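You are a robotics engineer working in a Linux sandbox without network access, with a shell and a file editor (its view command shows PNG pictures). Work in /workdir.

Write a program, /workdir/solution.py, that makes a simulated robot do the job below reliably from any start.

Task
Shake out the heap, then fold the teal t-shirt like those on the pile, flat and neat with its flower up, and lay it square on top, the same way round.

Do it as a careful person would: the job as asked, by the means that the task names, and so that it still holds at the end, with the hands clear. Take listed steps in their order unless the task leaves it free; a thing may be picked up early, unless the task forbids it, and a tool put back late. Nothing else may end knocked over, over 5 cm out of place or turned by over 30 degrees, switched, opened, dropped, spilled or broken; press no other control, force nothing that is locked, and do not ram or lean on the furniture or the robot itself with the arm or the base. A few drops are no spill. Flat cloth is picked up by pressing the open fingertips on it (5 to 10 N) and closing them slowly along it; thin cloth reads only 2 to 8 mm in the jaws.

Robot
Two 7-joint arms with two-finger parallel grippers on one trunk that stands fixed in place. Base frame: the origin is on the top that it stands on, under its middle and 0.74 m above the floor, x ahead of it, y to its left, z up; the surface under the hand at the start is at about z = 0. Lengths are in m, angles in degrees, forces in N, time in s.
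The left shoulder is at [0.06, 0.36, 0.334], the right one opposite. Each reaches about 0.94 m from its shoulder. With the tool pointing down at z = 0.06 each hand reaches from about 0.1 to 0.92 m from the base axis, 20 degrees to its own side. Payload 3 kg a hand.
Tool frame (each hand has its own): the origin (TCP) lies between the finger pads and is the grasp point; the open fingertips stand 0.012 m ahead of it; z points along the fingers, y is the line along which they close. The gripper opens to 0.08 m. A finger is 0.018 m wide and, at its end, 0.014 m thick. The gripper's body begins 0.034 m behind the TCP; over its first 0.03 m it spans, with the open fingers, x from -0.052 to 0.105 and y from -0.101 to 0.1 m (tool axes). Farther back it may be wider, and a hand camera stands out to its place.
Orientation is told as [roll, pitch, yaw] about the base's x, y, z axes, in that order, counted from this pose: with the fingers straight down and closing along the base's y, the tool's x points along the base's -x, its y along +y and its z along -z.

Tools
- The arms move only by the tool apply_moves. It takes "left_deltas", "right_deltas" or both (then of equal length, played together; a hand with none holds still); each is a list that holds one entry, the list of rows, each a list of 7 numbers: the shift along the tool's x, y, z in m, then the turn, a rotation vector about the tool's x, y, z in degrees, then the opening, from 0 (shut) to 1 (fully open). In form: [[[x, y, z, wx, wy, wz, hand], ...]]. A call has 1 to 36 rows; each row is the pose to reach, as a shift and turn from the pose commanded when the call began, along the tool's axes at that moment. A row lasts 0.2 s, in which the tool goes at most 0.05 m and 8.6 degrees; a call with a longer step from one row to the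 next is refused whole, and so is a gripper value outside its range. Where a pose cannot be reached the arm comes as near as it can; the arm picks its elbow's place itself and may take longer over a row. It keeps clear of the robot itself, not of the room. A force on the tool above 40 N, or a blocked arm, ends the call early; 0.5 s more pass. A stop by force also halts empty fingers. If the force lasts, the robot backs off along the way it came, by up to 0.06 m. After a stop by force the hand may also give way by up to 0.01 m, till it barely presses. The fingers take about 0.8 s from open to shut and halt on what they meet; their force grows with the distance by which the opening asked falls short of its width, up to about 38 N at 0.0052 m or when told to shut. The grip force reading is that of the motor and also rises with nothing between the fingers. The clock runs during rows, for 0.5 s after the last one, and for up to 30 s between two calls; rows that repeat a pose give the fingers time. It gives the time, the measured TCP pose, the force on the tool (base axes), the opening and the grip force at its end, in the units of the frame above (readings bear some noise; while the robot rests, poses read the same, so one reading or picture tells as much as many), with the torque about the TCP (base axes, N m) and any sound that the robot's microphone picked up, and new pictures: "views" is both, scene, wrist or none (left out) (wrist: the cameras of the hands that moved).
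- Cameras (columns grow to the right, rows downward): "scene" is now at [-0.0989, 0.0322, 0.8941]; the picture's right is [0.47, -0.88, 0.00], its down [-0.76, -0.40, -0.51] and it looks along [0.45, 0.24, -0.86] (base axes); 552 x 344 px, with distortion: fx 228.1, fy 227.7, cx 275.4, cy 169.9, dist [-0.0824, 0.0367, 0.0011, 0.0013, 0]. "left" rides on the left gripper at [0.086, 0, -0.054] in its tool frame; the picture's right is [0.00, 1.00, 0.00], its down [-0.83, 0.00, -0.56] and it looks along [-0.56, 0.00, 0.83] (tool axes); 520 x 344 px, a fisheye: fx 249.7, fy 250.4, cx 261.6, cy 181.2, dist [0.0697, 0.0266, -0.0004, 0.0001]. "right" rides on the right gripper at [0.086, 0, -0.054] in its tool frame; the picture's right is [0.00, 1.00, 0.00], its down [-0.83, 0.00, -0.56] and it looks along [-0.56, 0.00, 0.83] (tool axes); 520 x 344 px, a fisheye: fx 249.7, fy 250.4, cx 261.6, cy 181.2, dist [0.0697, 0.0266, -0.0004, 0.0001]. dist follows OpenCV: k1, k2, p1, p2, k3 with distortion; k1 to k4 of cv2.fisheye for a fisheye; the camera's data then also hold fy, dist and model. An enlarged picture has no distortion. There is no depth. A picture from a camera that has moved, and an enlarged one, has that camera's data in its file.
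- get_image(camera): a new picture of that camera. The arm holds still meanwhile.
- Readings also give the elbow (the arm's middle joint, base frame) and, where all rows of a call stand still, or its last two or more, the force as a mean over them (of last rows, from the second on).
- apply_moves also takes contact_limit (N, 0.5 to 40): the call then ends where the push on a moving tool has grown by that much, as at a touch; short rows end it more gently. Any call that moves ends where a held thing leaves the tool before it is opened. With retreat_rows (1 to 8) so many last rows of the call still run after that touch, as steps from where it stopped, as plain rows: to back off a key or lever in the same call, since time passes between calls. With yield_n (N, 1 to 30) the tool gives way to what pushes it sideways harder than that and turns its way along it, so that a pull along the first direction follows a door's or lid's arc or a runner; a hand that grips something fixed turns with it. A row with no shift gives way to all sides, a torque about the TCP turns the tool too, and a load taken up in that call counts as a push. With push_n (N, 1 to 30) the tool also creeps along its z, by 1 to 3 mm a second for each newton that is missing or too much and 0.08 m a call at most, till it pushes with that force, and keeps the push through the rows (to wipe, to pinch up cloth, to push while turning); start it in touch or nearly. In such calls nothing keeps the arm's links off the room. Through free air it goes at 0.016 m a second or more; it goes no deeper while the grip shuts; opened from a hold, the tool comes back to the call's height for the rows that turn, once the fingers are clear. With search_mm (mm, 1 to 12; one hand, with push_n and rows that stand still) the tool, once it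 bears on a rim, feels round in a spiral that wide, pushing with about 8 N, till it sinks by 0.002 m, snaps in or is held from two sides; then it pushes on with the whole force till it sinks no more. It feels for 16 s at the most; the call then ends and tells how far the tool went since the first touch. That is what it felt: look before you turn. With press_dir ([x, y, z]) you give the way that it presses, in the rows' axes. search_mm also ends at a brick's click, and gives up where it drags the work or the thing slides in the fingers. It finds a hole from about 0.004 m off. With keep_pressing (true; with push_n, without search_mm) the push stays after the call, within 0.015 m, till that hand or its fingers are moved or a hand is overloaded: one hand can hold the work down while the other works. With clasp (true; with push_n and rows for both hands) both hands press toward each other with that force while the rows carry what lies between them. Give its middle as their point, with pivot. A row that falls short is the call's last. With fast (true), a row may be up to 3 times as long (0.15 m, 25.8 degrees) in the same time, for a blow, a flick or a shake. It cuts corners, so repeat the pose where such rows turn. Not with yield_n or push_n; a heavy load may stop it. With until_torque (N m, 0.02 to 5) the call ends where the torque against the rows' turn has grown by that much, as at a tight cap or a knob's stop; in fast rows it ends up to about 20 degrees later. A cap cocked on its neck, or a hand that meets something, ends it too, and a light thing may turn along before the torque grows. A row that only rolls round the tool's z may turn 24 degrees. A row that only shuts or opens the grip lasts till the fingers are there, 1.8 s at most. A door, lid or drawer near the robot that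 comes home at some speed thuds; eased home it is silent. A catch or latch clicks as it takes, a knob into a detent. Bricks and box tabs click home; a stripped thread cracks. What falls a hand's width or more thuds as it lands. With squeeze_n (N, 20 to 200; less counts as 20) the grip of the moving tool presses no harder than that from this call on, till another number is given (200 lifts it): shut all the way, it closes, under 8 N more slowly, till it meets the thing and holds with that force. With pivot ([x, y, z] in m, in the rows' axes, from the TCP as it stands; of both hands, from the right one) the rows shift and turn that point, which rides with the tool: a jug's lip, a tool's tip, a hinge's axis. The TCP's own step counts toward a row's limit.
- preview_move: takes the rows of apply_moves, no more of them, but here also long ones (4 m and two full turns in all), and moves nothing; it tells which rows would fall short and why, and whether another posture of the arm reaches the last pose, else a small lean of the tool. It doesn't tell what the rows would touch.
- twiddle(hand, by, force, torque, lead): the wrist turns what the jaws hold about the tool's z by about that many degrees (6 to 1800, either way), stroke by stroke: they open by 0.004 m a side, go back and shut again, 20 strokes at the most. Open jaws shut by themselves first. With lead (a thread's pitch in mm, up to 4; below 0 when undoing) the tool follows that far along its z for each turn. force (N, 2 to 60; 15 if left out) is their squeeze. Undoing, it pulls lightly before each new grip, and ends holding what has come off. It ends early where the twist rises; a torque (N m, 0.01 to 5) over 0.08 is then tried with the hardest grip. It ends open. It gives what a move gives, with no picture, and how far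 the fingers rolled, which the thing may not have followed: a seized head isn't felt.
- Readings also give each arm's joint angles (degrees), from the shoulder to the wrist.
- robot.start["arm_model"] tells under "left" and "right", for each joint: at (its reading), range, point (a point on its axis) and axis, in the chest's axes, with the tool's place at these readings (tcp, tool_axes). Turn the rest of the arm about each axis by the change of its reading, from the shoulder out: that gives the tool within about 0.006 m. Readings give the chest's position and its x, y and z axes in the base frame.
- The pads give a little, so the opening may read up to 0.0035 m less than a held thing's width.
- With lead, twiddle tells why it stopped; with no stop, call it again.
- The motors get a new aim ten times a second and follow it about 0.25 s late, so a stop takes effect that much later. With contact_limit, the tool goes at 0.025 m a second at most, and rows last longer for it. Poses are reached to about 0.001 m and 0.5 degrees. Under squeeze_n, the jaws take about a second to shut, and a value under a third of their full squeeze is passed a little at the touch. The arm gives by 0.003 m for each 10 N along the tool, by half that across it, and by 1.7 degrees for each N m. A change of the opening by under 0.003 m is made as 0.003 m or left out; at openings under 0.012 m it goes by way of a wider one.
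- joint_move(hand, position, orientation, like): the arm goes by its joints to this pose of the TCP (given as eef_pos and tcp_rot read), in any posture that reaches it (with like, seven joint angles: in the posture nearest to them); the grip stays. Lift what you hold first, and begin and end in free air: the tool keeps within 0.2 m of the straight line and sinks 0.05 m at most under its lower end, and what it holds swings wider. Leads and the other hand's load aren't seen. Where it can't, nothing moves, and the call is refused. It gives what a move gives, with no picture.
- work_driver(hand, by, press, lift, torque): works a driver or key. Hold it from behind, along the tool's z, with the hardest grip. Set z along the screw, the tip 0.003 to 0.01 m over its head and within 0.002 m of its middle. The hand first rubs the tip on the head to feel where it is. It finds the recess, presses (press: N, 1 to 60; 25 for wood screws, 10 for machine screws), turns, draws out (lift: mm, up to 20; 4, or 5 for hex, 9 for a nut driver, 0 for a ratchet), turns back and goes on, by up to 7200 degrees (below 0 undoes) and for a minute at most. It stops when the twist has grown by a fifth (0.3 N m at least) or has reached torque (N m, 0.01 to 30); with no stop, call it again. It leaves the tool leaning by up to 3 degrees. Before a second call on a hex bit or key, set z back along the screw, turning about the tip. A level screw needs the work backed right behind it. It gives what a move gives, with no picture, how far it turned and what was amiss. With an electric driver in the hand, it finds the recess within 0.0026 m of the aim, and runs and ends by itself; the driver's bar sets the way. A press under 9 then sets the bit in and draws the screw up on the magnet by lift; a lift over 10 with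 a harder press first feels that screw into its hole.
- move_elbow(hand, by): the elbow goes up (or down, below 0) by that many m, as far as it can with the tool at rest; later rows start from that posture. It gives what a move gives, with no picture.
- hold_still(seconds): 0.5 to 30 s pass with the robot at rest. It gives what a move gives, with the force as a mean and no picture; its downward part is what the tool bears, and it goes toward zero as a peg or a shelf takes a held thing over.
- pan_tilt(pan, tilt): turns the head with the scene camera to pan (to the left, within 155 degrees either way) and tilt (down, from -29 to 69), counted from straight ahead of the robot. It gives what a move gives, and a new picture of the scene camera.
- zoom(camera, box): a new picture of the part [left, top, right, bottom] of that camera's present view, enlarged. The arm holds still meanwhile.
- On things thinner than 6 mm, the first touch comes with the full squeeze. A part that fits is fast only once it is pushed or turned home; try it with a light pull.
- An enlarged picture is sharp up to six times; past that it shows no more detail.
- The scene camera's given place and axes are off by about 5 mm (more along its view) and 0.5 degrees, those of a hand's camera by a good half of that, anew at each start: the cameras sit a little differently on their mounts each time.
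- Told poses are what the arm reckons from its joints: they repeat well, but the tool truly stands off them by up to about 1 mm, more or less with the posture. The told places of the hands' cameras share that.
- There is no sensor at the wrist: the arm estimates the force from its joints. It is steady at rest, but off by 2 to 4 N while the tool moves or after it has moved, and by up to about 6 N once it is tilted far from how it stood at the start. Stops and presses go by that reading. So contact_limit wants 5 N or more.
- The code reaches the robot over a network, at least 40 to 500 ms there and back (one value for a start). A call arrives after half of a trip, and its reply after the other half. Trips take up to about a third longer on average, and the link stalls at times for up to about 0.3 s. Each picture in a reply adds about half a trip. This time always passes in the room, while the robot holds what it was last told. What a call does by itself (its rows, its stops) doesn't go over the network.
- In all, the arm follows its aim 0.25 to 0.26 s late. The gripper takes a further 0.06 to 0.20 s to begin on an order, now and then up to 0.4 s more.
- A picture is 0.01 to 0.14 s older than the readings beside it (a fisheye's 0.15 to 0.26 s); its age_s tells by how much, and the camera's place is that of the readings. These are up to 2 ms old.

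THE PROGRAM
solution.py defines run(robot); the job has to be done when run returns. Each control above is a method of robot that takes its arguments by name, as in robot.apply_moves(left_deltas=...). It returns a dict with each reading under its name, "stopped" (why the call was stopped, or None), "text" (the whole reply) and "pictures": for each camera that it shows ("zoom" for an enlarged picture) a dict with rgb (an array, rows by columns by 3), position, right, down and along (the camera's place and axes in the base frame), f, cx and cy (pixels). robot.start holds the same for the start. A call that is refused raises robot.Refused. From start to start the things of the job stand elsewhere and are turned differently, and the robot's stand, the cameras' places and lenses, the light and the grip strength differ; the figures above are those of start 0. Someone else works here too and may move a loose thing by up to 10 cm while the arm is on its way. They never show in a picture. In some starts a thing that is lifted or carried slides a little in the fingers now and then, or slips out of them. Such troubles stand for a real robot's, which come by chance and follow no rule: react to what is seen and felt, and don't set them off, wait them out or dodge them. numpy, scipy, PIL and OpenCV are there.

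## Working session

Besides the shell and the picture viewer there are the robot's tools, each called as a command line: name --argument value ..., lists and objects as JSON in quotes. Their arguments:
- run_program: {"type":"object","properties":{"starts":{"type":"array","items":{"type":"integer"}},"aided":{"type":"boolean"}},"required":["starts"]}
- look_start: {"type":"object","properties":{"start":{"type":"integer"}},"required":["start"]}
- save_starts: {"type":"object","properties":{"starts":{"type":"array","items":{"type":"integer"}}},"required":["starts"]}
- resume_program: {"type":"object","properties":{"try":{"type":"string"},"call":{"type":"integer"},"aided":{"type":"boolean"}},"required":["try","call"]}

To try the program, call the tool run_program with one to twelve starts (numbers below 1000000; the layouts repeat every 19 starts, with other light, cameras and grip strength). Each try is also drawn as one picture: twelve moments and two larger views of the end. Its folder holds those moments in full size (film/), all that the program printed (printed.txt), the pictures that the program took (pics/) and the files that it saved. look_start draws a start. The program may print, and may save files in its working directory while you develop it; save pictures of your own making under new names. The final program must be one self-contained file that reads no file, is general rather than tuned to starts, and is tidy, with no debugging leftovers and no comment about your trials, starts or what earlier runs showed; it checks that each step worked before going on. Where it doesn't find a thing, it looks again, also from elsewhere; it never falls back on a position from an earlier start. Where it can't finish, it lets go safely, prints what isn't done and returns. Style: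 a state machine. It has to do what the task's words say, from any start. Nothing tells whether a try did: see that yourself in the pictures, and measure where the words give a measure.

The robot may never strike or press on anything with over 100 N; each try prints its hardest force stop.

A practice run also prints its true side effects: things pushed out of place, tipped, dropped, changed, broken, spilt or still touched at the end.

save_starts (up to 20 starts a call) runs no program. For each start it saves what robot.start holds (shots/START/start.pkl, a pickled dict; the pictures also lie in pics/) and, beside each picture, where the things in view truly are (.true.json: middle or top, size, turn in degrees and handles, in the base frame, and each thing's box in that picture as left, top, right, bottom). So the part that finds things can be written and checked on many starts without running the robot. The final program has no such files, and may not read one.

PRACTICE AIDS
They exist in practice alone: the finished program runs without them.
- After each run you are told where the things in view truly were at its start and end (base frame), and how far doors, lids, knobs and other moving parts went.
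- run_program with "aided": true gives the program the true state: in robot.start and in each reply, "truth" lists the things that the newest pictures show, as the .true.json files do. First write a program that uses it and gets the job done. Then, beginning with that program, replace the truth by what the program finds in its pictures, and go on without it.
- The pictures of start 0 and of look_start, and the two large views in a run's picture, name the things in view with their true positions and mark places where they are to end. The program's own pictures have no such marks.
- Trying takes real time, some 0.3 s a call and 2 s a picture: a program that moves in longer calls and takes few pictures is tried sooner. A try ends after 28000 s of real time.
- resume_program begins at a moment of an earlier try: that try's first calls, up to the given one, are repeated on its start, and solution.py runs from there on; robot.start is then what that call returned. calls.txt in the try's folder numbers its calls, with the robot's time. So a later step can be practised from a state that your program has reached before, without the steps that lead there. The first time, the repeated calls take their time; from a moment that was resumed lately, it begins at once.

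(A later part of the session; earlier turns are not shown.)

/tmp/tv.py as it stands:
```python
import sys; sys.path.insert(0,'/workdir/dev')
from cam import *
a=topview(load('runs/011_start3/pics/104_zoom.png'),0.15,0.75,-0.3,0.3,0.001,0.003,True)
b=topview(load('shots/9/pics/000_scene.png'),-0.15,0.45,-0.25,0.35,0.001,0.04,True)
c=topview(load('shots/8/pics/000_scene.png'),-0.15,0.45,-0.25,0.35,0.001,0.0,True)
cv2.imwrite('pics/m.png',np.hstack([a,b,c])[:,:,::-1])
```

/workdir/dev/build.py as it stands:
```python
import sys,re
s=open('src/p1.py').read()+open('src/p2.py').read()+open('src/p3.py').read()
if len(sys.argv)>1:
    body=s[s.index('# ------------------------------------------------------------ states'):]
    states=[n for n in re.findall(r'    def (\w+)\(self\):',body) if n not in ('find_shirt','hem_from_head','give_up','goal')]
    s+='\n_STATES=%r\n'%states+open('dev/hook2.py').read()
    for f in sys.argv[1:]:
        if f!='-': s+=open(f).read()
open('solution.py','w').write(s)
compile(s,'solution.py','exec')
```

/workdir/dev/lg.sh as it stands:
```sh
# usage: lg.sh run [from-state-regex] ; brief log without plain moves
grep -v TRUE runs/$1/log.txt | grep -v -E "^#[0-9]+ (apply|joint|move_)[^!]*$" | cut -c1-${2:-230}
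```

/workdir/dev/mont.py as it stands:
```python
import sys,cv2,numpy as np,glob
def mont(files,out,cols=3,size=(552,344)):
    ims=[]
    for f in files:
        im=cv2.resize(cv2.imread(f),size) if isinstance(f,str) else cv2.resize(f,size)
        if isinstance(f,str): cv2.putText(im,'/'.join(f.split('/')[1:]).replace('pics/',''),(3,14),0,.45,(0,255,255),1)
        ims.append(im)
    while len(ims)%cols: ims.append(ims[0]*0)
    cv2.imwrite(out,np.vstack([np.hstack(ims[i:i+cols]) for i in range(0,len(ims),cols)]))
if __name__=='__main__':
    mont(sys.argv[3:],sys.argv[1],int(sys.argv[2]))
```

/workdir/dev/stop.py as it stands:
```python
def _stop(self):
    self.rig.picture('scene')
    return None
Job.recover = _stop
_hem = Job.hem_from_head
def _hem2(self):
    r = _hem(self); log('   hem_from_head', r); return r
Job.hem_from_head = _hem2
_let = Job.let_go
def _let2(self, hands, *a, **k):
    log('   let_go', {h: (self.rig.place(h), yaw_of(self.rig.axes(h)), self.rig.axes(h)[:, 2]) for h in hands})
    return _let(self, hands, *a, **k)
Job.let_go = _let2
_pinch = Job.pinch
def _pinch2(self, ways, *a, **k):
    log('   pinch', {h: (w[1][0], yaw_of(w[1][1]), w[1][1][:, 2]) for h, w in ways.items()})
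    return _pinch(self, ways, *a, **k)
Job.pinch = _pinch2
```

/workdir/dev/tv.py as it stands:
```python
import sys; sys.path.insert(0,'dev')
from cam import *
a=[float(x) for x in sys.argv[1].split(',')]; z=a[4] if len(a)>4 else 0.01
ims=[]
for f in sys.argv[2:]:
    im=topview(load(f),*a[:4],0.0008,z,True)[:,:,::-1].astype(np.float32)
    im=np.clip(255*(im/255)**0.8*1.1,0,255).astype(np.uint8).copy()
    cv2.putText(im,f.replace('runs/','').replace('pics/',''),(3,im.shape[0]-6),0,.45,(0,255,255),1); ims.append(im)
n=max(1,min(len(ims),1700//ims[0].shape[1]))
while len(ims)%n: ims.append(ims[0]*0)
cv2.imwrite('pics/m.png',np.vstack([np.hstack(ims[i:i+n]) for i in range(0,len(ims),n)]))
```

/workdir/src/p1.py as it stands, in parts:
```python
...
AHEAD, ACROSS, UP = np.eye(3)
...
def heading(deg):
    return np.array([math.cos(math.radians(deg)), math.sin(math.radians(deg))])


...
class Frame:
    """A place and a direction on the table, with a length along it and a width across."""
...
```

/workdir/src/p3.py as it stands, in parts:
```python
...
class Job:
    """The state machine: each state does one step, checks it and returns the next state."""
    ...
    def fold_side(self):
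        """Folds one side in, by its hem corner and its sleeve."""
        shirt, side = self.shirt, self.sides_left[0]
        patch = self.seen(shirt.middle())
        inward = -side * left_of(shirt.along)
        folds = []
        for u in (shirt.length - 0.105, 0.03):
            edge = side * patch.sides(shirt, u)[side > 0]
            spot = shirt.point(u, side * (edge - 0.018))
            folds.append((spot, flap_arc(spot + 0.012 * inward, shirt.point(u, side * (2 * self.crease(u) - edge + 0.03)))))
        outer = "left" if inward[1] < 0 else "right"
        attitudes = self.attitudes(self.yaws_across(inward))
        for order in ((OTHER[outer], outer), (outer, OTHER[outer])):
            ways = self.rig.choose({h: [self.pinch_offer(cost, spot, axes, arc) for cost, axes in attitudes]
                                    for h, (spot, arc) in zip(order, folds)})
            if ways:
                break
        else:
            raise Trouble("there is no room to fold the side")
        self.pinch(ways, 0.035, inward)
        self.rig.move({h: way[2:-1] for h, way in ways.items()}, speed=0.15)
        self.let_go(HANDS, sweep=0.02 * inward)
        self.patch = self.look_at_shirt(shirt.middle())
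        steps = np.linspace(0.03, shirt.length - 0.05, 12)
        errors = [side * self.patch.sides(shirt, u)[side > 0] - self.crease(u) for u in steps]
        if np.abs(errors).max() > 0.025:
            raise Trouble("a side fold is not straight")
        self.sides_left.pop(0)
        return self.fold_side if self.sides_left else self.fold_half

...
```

```bash
cd /workdir; cat runs/019_start8/calls.txt | cut -c1-140 | tail -45; sh dev/lg.sh 019_start8 | tail -60
```

```text
41 73.1 s apply_moves
42 76.2 s apply_moves
43 77.4 s apply_moves
44 78.7 s apply_moves
45 81.3 s apply_moves
46 83.8 s apply_moves
47 84.0 s get_image
48 86.5 s apply_moves
49 89.1 s apply_moves
50 89.2 s get_image
51 92.0 s apply_moves
52 94.1 s apply_moves
53 95.4 s apply_moves
54 104.8 s apply_moves
55 108.3 s apply_moves
56 110.5 s apply_moves
57 113.6 s apply_moves
58 117.9 s apply_moves
59 119.2 s apply_moves
60 120.4 s apply_moves
61 123.8 s apply_moves
62 127.1 s apply_moves
63 127.3 s get_image
64 129.9 s apply_moves
65 132.8 s apply_moves
66 134.1 s apply_moves
67 137.2 s apply_moves
68 139.6 s apply_moves
69 146.1 s apply_moves
70 147.6 s apply_moves
71 150.6 s apply_moves
72 153.1 s apply_moves
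73 153.2 s get_image
74 155.9 s apply_moves
75 160.0 s apply_moves
76 161.3 s apply_moves
77 164.3 s apply_moves
78 166.4 s apply_moves
79 167.7 s apply_moves
80 169.1 s apply_moves
81 173.2 s apply_moves
82 175.7 s apply_moves
83 175.8 s get_image
84 179.2 s apply_moves
85 179.4 s get_image
STATE survey after call 0 wall 0
   table_edges [0.65, 0.835]
   table_edges [0.645, 0.84]
   as_folded [None, None, 0.0, 0.024]
   as_folded [None, None, 0.0, 0.004]
   as_folded [None, None, 0.0, 0.024]
   as_folded [None, None, 0.0, 0.005]
   as_folded [None, None, 0.0, 0.004]
   as_folded [None, None, 0.0, 0.005]
   as_folded [None, None, 0.0, 0.024]
   as_folded [None, None, 0.0, 0.024]
   as_folded ['Frame([0.075, 0.564] 3deg 0.212x0.176)', [0.139, 0.566], 41.504, 0.034]
   as_folded ['Frame([0.075, 0.564] 3deg 0.212x0.176)', [0.139, 0.566], 41.504, 0.034]
   as_folded ['Frame([0.08, 0.557] 5deg 0.219x0.174)', [0.142, 0.566], 38.501, 0.035]
   as_folded ['Frame([0.08, 0.557] 5deg 0.219x0.174)', [0.142, 0.566], 38.501, 0.035]
   as_folded ['Frame([0.072, 0.563] 4deg 0.217x0.180)', [0.138, 0.566], 44.166, 0.036]
   as_folded ['Frame([0.072, 0.563] 4deg 0.217x0.180)', [0.138, 0.566], 44.166, 0.036]
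STATE grab after call 13 wall 21
STATE hang after call 21 wall 74
STATE take_lowest after call 24 wall 140
   lowest_tip [0.441, 0.025, 0.458]
STATE pass_over after call 30 wall 213
STATE take_lowest after call 33 wall 292
   lowest_tip [0.322, -0.078, 0.356]
STATE spread_by_corners after call 39 wall 355
   let_go {'left': [[0.25, 0.237, 0.025], 80.255, [-0.52, 0.105, -0.848]], 'right': [[0.25, -0.237, 0.025], -80.267, [-0.521, -0.106, -0.847]]}
STATE examine after call 45 wall 438
   as_body ['Frame([0.503, -0.024] 166deg 0.293x0.312)', 'flower', 0.0, 'area', 0.097]
STATE spread_by_hem after call 51 wall 452
   as_body ['Frame([0.503, -0.024] 166deg 0.293x0.312)', 'flower', 0.0, 'area', 0.097]
   pinch {'left': [[0.51, 0.102, 0.012], -11.34, [0.0, 0.0, -1.0]], 'right': [[0.46, -0.146, 0.012], -11.34, [0.0, 0.0, -1.0]]}
STATE lay_face_down after call 56 wall 543
   let_go {'left': [[0.57, 0.127, 0.025], 2.824, [0.451, 0.2, -0.87]], 'right': [[0.57, -0.127, 0.025], 5.956, [0.441, 0.392, -0.808]]}
STATE check_flat after call 61 wall 597
   as_body ['Frame([0.594, 0.004] -179deg 0.428x0.310)', 'flower', 0.0, 'area', 0.133]
STATE fold_side after call 64 wall 605
   pinch {'left': [[0.267, -0.178, 0.013], -13.182, [0.169, -0.04, -0.985]], 'right': [[0.561, -0.122, 0.014], -1.182, [0.342, -0.007, -0.94]]}
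   let_go {'left': [[0.271, -0.003, 0.025], -13.182, [0.169, -0.04, -0.985]], 'right': [[0.562, -0.061, 0.025], -1.182, [0.342, -0.007, -0.94]]}
STATE fold_side after call 74 wall 714
   pinch {'left': [[0.566, 0.138, 0.014], 10.818, [0.336, 0.064, -0.94]], 'right': [[0.275, 0.18, 0.014], 178.818, [0.342, -0.007, -0.94]]}
   let_go {'left': [[0.565, 0.064, 0.025], 10.818, [0.336, 0.064, -0.94]], 'right': [[0.272, 0.046, 0.025], 178.818, [0.342, -0.007, -0.94]]}
PRINT fold_side: a side fold is not straight
PRINT The shirt lies folded on the pile.
```

```bash
cd /workdir; ls runs/019_start8/pics | grep png | tail -12; python3 dev/tv.py 0.12,0.66,-0.27,0.27 runs/019_start8/pics/080_*.png runs/019_start8/pics/09[0-9]_[lr]*.png runs/019_start8/pics/105*.png; grep -E "^#(6[4-9]|7[0-9]|8[0-5]) " runs/019_start8/log.txt | cut -c1-330
```

```text
032_left.png
034_zoom.png
041_zoom.png
042_right.png
044_right.png
045_zoom.png
058_right.png
062_left.png
080_right.png
092_left.png
105_left.png
107_scene.png
#64 apply n=9 t=129.9 w=605 | r 0.421 -0.360 0.358 F -0.4 0.3 0.0 w 0.0799 q -8 -35 7 148 4 68 -4
#65 apply n=9 t=132.8 w=607 | l 0.255 -0.174 0.079 F 1.6 0.4 -0.6 w 0.0354 q 33 33 36 123 -51 35 95 | r 0.537 -0.122 0.076 F -0.6 -0.3 -0.2 w 0.0346 q 12 24 9 134 -67 12 86
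#66 apply n=3 t=134.1 w=611 | l 0.266 -0.176 0.019 F -0.3 0.6 0.2 w 0.0354 q 38 41 29 118 -58 31 99 | r 0.557 -0.124 0.019 F -0.2 0.4 -0.9 w 0.0346 q 16 35 3 125 -77 9 95
#67 apply n=12 t=137.2 w=628 | l 0.269 -0.166 0.017 F 0.0 -1.2 6.8 w 0.0070 q 38 40 29 120 -59 29 100 | r 0.560 -0.112 0.016 F -0.4 -1.5 6.6 w 0.0043 q 17 36 4 124 -76 9 95
#68 apply n=9 t=139.6 w=648 | l 0.271 -0.002 0.023 F 0.8 -1.1 4.4 w 0.0043 q 29 25 22 145 -79 15 112 | r 0.562 -0.061 0.022 F -0.6 -0.8 1.8 w 0.0043 q 19 37 7 120 -69 14 93
#69 apply n=1 t=146.1 w=685 | l 0.271 -0.003 0.024 F 0.6 -0.6 -0.4 w 0.0284 q 29 25 22 145 -78 15 112 | r 0.561 -0.061 0.022 F -0.3 -0.6 0.1 w 0.0284 q 19 37 7 120 -69 14 93
#70 apply n=4 t=147.6 w=697 | l 0.260 0.021 0.090 F 1.4 0.1 0.1 w 0.0284 q 21 8 32 157 -52 14 90 | r 0.539 -0.040 0.088 F 0.0 0.7 -2.0 w 0.0284 q 17 27 14 126 -60 19 86
#71 apply n=8 t=150.6 w=706 | l 0.420 0.341 0.358 F 1.0 1.4 -1.0 w 0.0799 q 8 -35 -5 148 -3 67 6 | r 0.420 -0.359 0.357 F 0.2 -0.8 -0.3 w 0.0799 q -4 -35 4 148 3 67 -2
#72 apply n=9 t=153.1 w=709 | l 0.378 -0.050 0.434 F 1.0 1.6 1.0 w 0.0799 q 36 5 22 96 -13 98 -31
#73 TRUE {"corners":[[0.182,-0.066,0.008],[0.602,-0.082,0.01],[0.597,0.163,0.002],[0.227,0.195,0.012]],"top_z":0.034,"own_corners":[[0.597,0.163,0.002],[0.591,-0.067,0.022],[0.263,0.009,0.017],[0.272,0.165,0.001]],"lies_open":0.71,"neck":[0.176,0.012,0.002]}
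#74 apply n=9 t=155.9 w=714 | l 0.420 0.341 0.358 F 0.1 -0.1 1.4 w 0.0799 q 8 -35 -5 148 -3 66 6
#75 apply n=15 t=160.0 w=720 | l 0.543 0.135 0.078 F 1.3 0.4 -0.4 w 0.0348 q 22 23 -1 134 -61 11 90 | r 0.250 0.181 0.076 F 0.2 0.3 -1.0 w 0.0354 q 40 34 34 120 -62 42 -59
#76 apply n=3 t=161.3 w=727 | l 0.565 0.139 0.020 F 0.8 -0.9 1.2 w 0.0348 q 26 34 -7 126 -68 7 98 | r 0.270 0.180 0.019 F -0.6 -2.0 4.4 w 0.0354 q 42 41 29 116 -69 39 -55
#77 apply n=12 t=164.3 w=751 | l 0.570 0.128 0.016 F 0.4 2.3 9.1 w 0.0030 q 26 35 -6 124 -67 8 98 | r 0.271 0.169 0.019 F 0.3 1.8 7.7 w 0.0030 q 42 40 28 118 -70 38 -54
#78 apply n=7 t=166.4 w=768 | l 0.564 0.064 0.022 F 0.0 1.9 2.9 w 0.0030 q 28 36 -0 121 -59 14 95 | r 0.273 0.044 0.023 F -0.7 0.7 2.2 w 0.0030 q 35 28 25 138 -82 29 -45
#79 apply n=1 t=167.7 w=779 | l 0.564 0.064 0.021 F 0.4 0.7 0.8 w 0.0281 q 28 36 -0 121 -59 14 95 | r 0.273 0.044 0.022 F 0.1 -0.3 1.1 w 0.0278 q 34 28 25 138 -82 28 -45
#80 apply n=4 t=169.1 w=791 | l 0.541 0.039 0.087 F 0.4 0.1 1.0 w 0.0281 q 27 26 6 126 -51 20 90 | r 0.248 0.024 0.087 F 0.5 1.6 -2.0 w 0.0281 q 31 13 31 148 -67 26 -55
#81 apply n=16 t=173.2 w=800 | l 0.420 0.339 0.358 F 0.3 1.6 -0.9 w 0.0799 q 9 -35 -5 148 -3 67 6 | r 0.422 -0.360 0.359 F 0.0 -0.8 0.2 w 0.0799 q -5 -35 4 148 3 67 -2
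#82 apply n=9 t=175.7 w=805 | l 0.381 -0.052 0.434 F 1.9 0.4 -0.7 w 0.0799 q 37 5 21 95 -14 99 -32
#83 TRUE {"corners":[[0.181,0.083,0.01],[0.182,-0.074,0.005],[0.603,-0.085,0.009],[0.593,0.078,0.005]],"top_z":0.033,"own_corners":[[0.594,0.075,0.01],[0.592,-0.071,0.021],[0.26,-0.017,0.019],[0.264,0.07,0.021]],"lies_open":0.5,"neck":[0.178,0.004,0.003]}
#84 apply n=9 t=179.2 w=810 | l 0.420 0.338 0.358 F 1.0 0.9 1.1 w 0.0799 q 8 -35 -4 148 -2 67 5
#85 TRUE {"corners":[[0.181,0.083,0.01],[0.182,-0.074,0.005],[0.603,-0.085,0.009],[0.593,0.078,0.005]],"top_z":0.033,"own_corners":[[0.594,0.075,0.01],[0.592,-0.071,0.021],[0.26,-0.017,0.019],[0.264,0.07,0.021]],"lies_open":0.5,"neck":[0.178,0.004,0.003]}
```

View /workdir/pics/m.png

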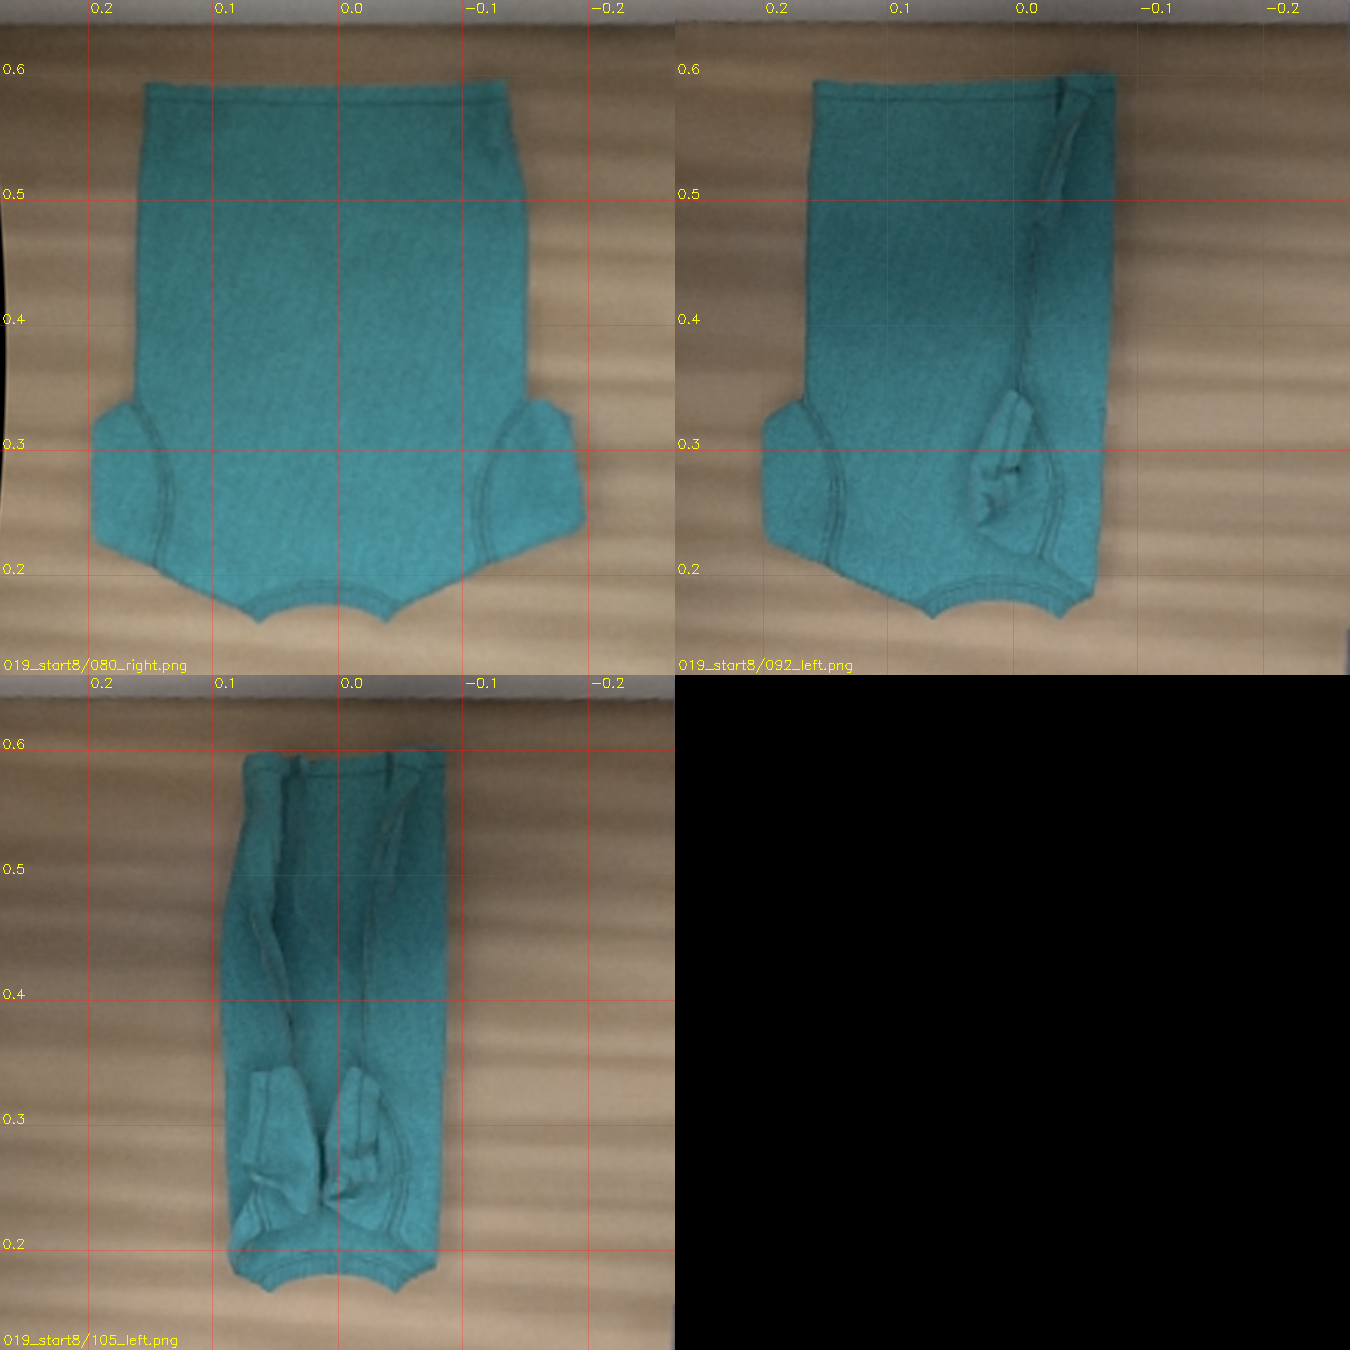

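```bash
cd /workdir; cat dev/hook2.py; head -c 300 dev/model.py; cat > dev/s8.py <<'E'
_init = Job.__init__
def _init2(self, robot):
    robot.start.setdefault('arm_model', _MODEL)
    _init(self, robot)
Job.__init__ = _init2
def _setup(self):
    r = self.room
    r.far, r.left, r.pile, r.pile_top = 0.645, 0.84, Frame(np.array([0.072, 0.563]), heading(4), 0.217, 0.180), 0.042
    self.middle = 0.0
    self.shirt = Frame(np.array([0.57, 0.0]), -AHEAD[:2])
    return self.check_flat
Job.survey = _setup
E
sed -i 's/if np.abs(errors).max() > 0.025:/if np.abs(errors).max() > 0.035:/' src/p3.py
python3 dev/build.py dev/stop.py dev/model.py dev/s8.py
```

```text
import time as _time, json as _json, builtins as _b
_T0 = _time.time()
_call = Rig.call
_LOG = open('log.txt', 'w')
_N = [0]
def _r(x):
    if isinstance(x, (np.ndarray, np.floating, float)): return np.round(x, 3).tolist()
    if isinstance(x, Frame): return 'Frame(%s %.0fdeg %.3fx%.3f)' % (np.round(x.origin, 3).tolist(), angle_of(x.along), x.length, x.width)
    if isinstance(x, dict): return {k: _r(v) for k, v in x.items()}
    if isinstance(x, (list, tuple)): return [_r(v) for v in x]
    return x
def log(*a):
    _b.print(*[_r(x) for x in a], file=_LOG, flush=True)
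def print(*a):
    _b.print(*a); log('PRINT', *a)
def _traced(self, tool, **o):
    r = _call(self, tool, **o)
    _N[0] += 1
    if 'left_eef_pos' in r and tool not in ('get_image', 'pan_tilt'):
        f = lambda v: ' '.join('%.3f' % x for x in v)
        g = lambda v: ' '.join('%.0f' % x for x in v)
        notes = [l[:420] for l in r['text'].split('\n') if any(w in l for w in ('leant', 'stopped', 'short', 'sound', 'thud', 'could not', 'near as', 'reach', 'slower', 'longer'))]
        n = len((o.get('left_deltas') or o.get('right_deltas') or [[]])[0])
        log('#%d %s n=%d t=%.1f w=%.0f' % (_N[0], tool[:5], n, r['t'], _time.time() - _T0),
              *['| %s %s F %s w %.4f q %s' % (h[0], f(r[h + '_eef_pos']), ' '.join('%.1f' % x for x in r[h + '_contact_force']), r[h + '_gripper_width'], g(r[h + '_joint angles'])) for h in HANDS if h + '_deltas' in o or o.get('hand') == h], *(['!!'] + notes if notes else []))
    t = [t for t in r.get('truth') or [] if t['name'] == 'teal t-shirt']
    if t and r.get('pictures'):
        log('#%d TRUE' % _N[0], _json.dumps({k: v for k, v in t[0].items() if k not in ('name', 'box', 'boxes', 'centre')}, separators=(',', ':')))
    return r
Rig.call = _traced
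def _state(name):
    f = getattr(Job, name)
    def g(self):
        log('STATE', name, 'after call', _N[0], 'wall %.0f' % (_time.time() - _T0))
        return f(self)
    g.__name__ = name
    setattr(Job, name, g)
for _n in _STATES: _state(_n)
def _logged(name, show=lambda a, r: r):
    f = globals()[name]
    def g(*a, **k):
        r = f(*a, **k); log('  ', name, show(a, r)); return r
    globals()[name] = g
_logged('table_edges'); _logged('as_body', lambda a, r: (r, 'flower', a[0].flower_area * 1e4, 'area', a[0].area)); _logged('lowest_tip')
_logged('as_folded', lambda a, r: (r, a[0].flower(), a[0].flower_area * 1e4, a[0].area))

_MODEL={'left': {'at': [-14.09, -29.87, -1.03, 146.25, -0.49, 63.62, -14.73], 'range': [[-164.0, 164.0], [-99.0, 99.0], [-164.0, 164.0], [6.0, 174.0], [-164.0, 164.0], [-33.0, 179.0], [-209.0, 119.0]], 'point': [[0.06, 0.36, 0.0], [0.06, 0.36, 0.0], [-0.0926, 0.3217, 0.2741], [-0.0236, 0.3405, 0.31
```

resume_program --try "019_start8" --call 64 --aided true

```text
start 8: the program ran to its end; ended at 249 s after 51 calls; force stops 0; side effects: none; picture: runs/020_start8/film.png
truly, at the start (base frame, m): teal t-shirt middle [0.106, 0.091, 0.032], its own corners (two of the hem, then the upper outer ends) [[0.185, 0.095, 0.001], [0.113, 0.086, 0.001], [0.057, 0.189, 0.001], [0.161, 0.014, 0.001]], the middle of its top edge [0.022, 0.113, 0.005], 21% lying open; purple cloth middle [0.417, 0.684, 0.016], its own corners [[0.383, 0.796, 0.001], [0.329, 0.661, 0.013], [0.391, 0.526, 0.022], [0.528, 0.707, 0.001]], 37% lying open; folded teal t-shirt middle [0.181, 0.567, 0.031], turned -86.0 degrees; folded teal t-shirt middle [0.193, 0.573, 0.01], turned -89.0 degrees
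truly, at the end (base frame, m): teal t-shirt middle [0.169, 0.577, 0.054], its own corners (two of the hem, then the upper outer ends) [[0.265, 0.633, 0.052], [0.282, 0.56, 0.058], [0.165, 0.505, 0.051], [0.183, 0.585, 0.053]], the middle of its top edge [0.267, 0.574, 0.051], 27% lying open; window handle middle [0.679, -0.093, 0.587], turned to 0.0 degrees (shut 0.0, open 90.0)
truly, parts that move: window handle turns from 0 (shut) to 90 (open) degrees: 0 at the start, 0 to 0 on the way, 0 at the end
[(array([0.13081451, 0.57408137]), np.float64(4.410738212137252))] Frame(origin=array([0.0749793 , 0.57164827]), along=array([0.99725627, 0.07402656]), length=np.float64(0.20620176083934577), width=np.float64(0.18190104695126502)) Frame(origin=array([0.07711371, 0.56308753]), along=array([0.99818144, 0.06028111]), length=np.float64(0.2053407066473667), width=np.float64(0.19259495606213597)) Frame(origin=array([0.32317384, 0.04153471]), along=array([ 0.98384767, -0.17900769]), length=np.float64(0.2053407066473667), width=np.float64(0.19259495606213597)) (array([0.37686711, 0.02501491]), np.float64(-8.423136846952621))
The shirt lies folded on the pile.
```

```bash
cd /workdir; sh dev/lg.sh 020_start8; grep TRUE runs/020_start8/log.txt; ls runs/020_start8/pics | grep png
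```

```text
STATE check_flat after call 0 wall 744
   as_body ['Frame([0.595, 0.007] -179deg 0.427x0.312)', 'flower', 0.0, 'area', 0.133]
STATE fold_side after call 3 wall 751
   pinch {'left': [[0.269, -0.176, 0.013], -13.058, [0.169, -0.039, -0.985]], 'right': [[0.562, -0.12, 0.014], -1.058, [0.342, -0.006, -0.94]]}
   let_go {'left': [[0.272, -0.001, 0.025], -13.058, [0.169, -0.039, -0.985]], 'right': [[0.563, -0.057, 0.025], -1.058, [0.342, -0.006, -0.94]]}
STATE fold_side after call 13 wall 854
   pinch {'left': [[0.567, 0.138, 0.014], 10.942, [0.336, 0.065, -0.94]], 'right': [[0.275, 0.18, 0.013], 178.942, [0.174, -0.003, -0.985]]}
   let_go {'left': [[0.566, 0.071, 0.025], 10.942, [0.336, 0.065, -0.94]], 'right': [[0.273, 0.051, 0.025], 178.942, [0.174, -0.003, -0.985]]}
STATE fold_half after call 24 wall 995
   hem_from_head -0.002
   pinch {'left': [[0.2, 0.082, 0.018], 38.942, [-0.511, -0.492, -0.704]], 'right': [[0.199, -0.058, 0.017], 88.942, [0.079, -0.26, -0.962]]}
   hem_from_head 0.156
   let_go {'left': [[0.426, 0.077, 0.04], 30.856, [-0.015, -0.492, -0.87]], 'right': [[0.424, -0.063, 0.04], 88.625, [0.617, -0.26, -0.743]]}
STATE check_packet after call 35 wall 1137
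   as_folded ['Frame([0.323, 0.042] -10deg 0.205x0.193)', [0.377, 0.026], 31.815, 0.034]
   as_folded ['Frame([0.075, 0.563] 3deg 0.210x0.174)', [0.139, 0.566], 41.094, 0.034]
   as_folded ['Frame([0.075, 0.563] 3deg 0.210x0.174)', [0.139, 0.566], 41.094, 0.034]
STATE tow after call 41 wall 1148
   pinch {'left': [[0.355, 0.113, 0.018], 14.688, [-0.216, -0.196, -0.957]]}
   let_go {'left': [[0.09, 0.64, 0.082], 29.295, [-0.177, -0.363, -0.915]]}
STATE check_stack after call 48 wall 1260
PRINT [[[0.131, 0.574], 4.411]] Frame([0.075, 0.572] 4deg 0.206x0.182) Frame([0.077, 0.563] 3deg 0.205x0.193) Frame([0.323, 0.042] -10deg 0.205x0.193) [[0.377, 0.025], -8.423]
PRINT The shirt lies folded on the pile.
#2 TRUE {"corners":[[0.228,0.197,0.013],[0.236,-0.187,0.014],[0.595,-0.133,0.002],[0.597,0.162,0.002]],"top_z":0.024,"own_corners":[[0.597,0.162,0.002],[0.595,-0.133,0.002],[0.254,-0.165,0.001],[0.272,0.165,0.001]],"lies_open":0.91,"neck":[0.174,0.015,0.002]}
#12 TRUE {"corners":[[0.178,-0.062,0.006],[0.599,-0.077,0.002],[0.596,0.163,0.002],[0.227,0.196,0.012]],"top_z":0.03,"own_corners":[[0.596,0.163,0.002],[0.586,-0.061,0.021],[0.246,0.004,0.016],[0.272,0.165,0.001]],"lies_open":0.69,"neck":[0.174,0.015,0.003]}
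#23 TRUE {"corners":[[0.183,0.097,0.009],[0.179,-0.068,0.006],[0.599,-0.077,0.002],[0.59,0.083,0.002]],"top_z":0.036,"own_corners":[[0.592,0.068,0.024],[0.586,-0.061,0.022],[0.247,-0.011,0.014],[0.26,0.077,0.023]],"lies_open":0.51,"neck":[0.175,0.01,0.003]}
#25 TRUE {"corners":[[0.183,0.097,0.009],[0.179,-0.068,0.006],[0.599,-0.077,0.002],[0.59,0.083,0.002]],"top_z":0.036,"own_corners":[[0.592,0.068,0.024],[0.586,-0.061,0.022],[0.247,-0.011,0.014],[0.26,0.077,0.023]],"lies_open":0.51,"neck":[0.175,0.01,0.003]}
#26 TRUE {"corners":[[0.183,0.097,0.009],[0.179,-0.068,0.006],[0.599,-0.077,0.002],[0.59,0.083,0.002]],"top_z":0.036,"own_corners":[[0.592,0.068,0.024],[0.586,-0.061,0.022],[0.247,-0.011,0.014],[0.26,0.077,0.023]],"lies_open":0.51,"neck":[0.175,0.01,0.003]}
#31 TRUE {"corners":[[0.204,0.048,0.222],[0.223,-0.054,0.207],[0.495,-0.072,0.002],[0.507,0.091,0.002]],"top_z":0.239,"own_corners":[[0.503,0.056,0.016],[0.485,-0.054,0.022],[0.286,-0.038,0.141],[0.318,0.039,0.154]],"lies_open":0.33,"neck":[0.223,0.003,0.211]}
#37 TRUE {"corners":[[0.312,-0.047,0.012],[0.509,-0.07,0.002],[0.521,0.094,0.002],[0.343,0.135,0.012]],"top_z":0.057,"own_corners":[[0.514,0.054,0.018],[0.507,-0.017,0.036],[0.398,-0.037,0.009],[0.432,0.032,0.01]],"lies_open":0.25,"neck":[0.422,0.0,0.036]}
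#40 TRUE {"corners":[[0.312,-0.047,0.012],[0.509,-0.07,0.002],[0.521,0.094,0.002],[0.343,0.135,0.012]],"top_z":0.057,"own_corners":[[0.514,0.054,0.018],[0.507,-0.017,0.036],[0.398,-0.037,0.009],[0.432,0.032,0.01]],"lies_open":0.25,"neck":[0.422,0.0,0.036]}
#50 TRUE {"corners":[[0.07,0.66,0.065],[0.081,0.484,0.052],[0.289,0.494,0.055],[0.262,0.682,0.035]],"top_z":0.079,"own_corners":[[0.265,0.633,0.052],[0.282,0.56,0.058],[0.165,0.505,0.051],[0.183,0.585,0.053]],"lies_open":0.27,"neck":[0.267,0.574,0.051]}
087_left.png
100_left.png
114_left.png
116_scene.png
117_zoom.png
123_zoom.png
130_left.png
133_left.png
145_left.png
```

View /workdir/runs/020_start8/film.png

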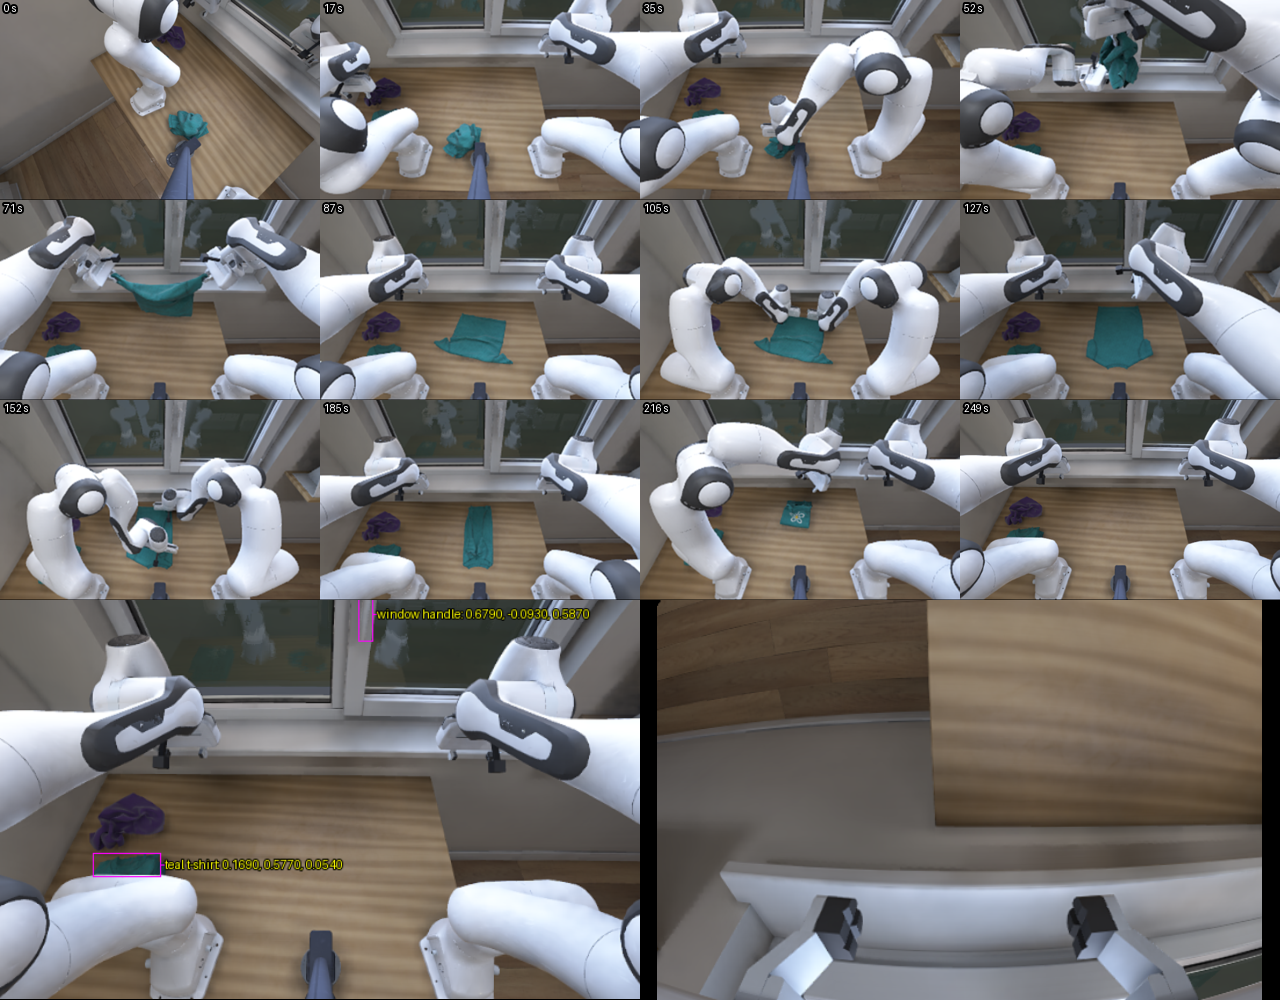

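```bash
cd /workdir; R=runs/020_start8/pics; python3 dev/mont.py pics/a.png 3 $R/114_left.png $R/117_zoom.png $R/123_zoom.png $R/130_left.png $R/133_left.png $R/145_left.png; python3 dev/tv.py 0.27,0.57,-0.12,0.18,0.02 $R/130_left.png; cp pics/m.png pics/m1.png; python3 dev/tv.py 0.03,0.33,0.42,0.72,0.042 $R/133_left.png; cp pics/m.png pics/m2.png;  python3 dev/tv.py 0.03,0.33,0.42,0.72,0.06 $R/145_left.png; python3 -c "
import cv2,numpy as np
a=np.hstack([cv2.resize(cv2.imread('pics/%s.png'%n)[:375,:375],(552,552)) for n in ('m1','m2','m')])
cv2.imwrite('pics/m.png',np.vstack([cv2.imread('pics/a.png'),a]))"
```

```text
(no output)
```

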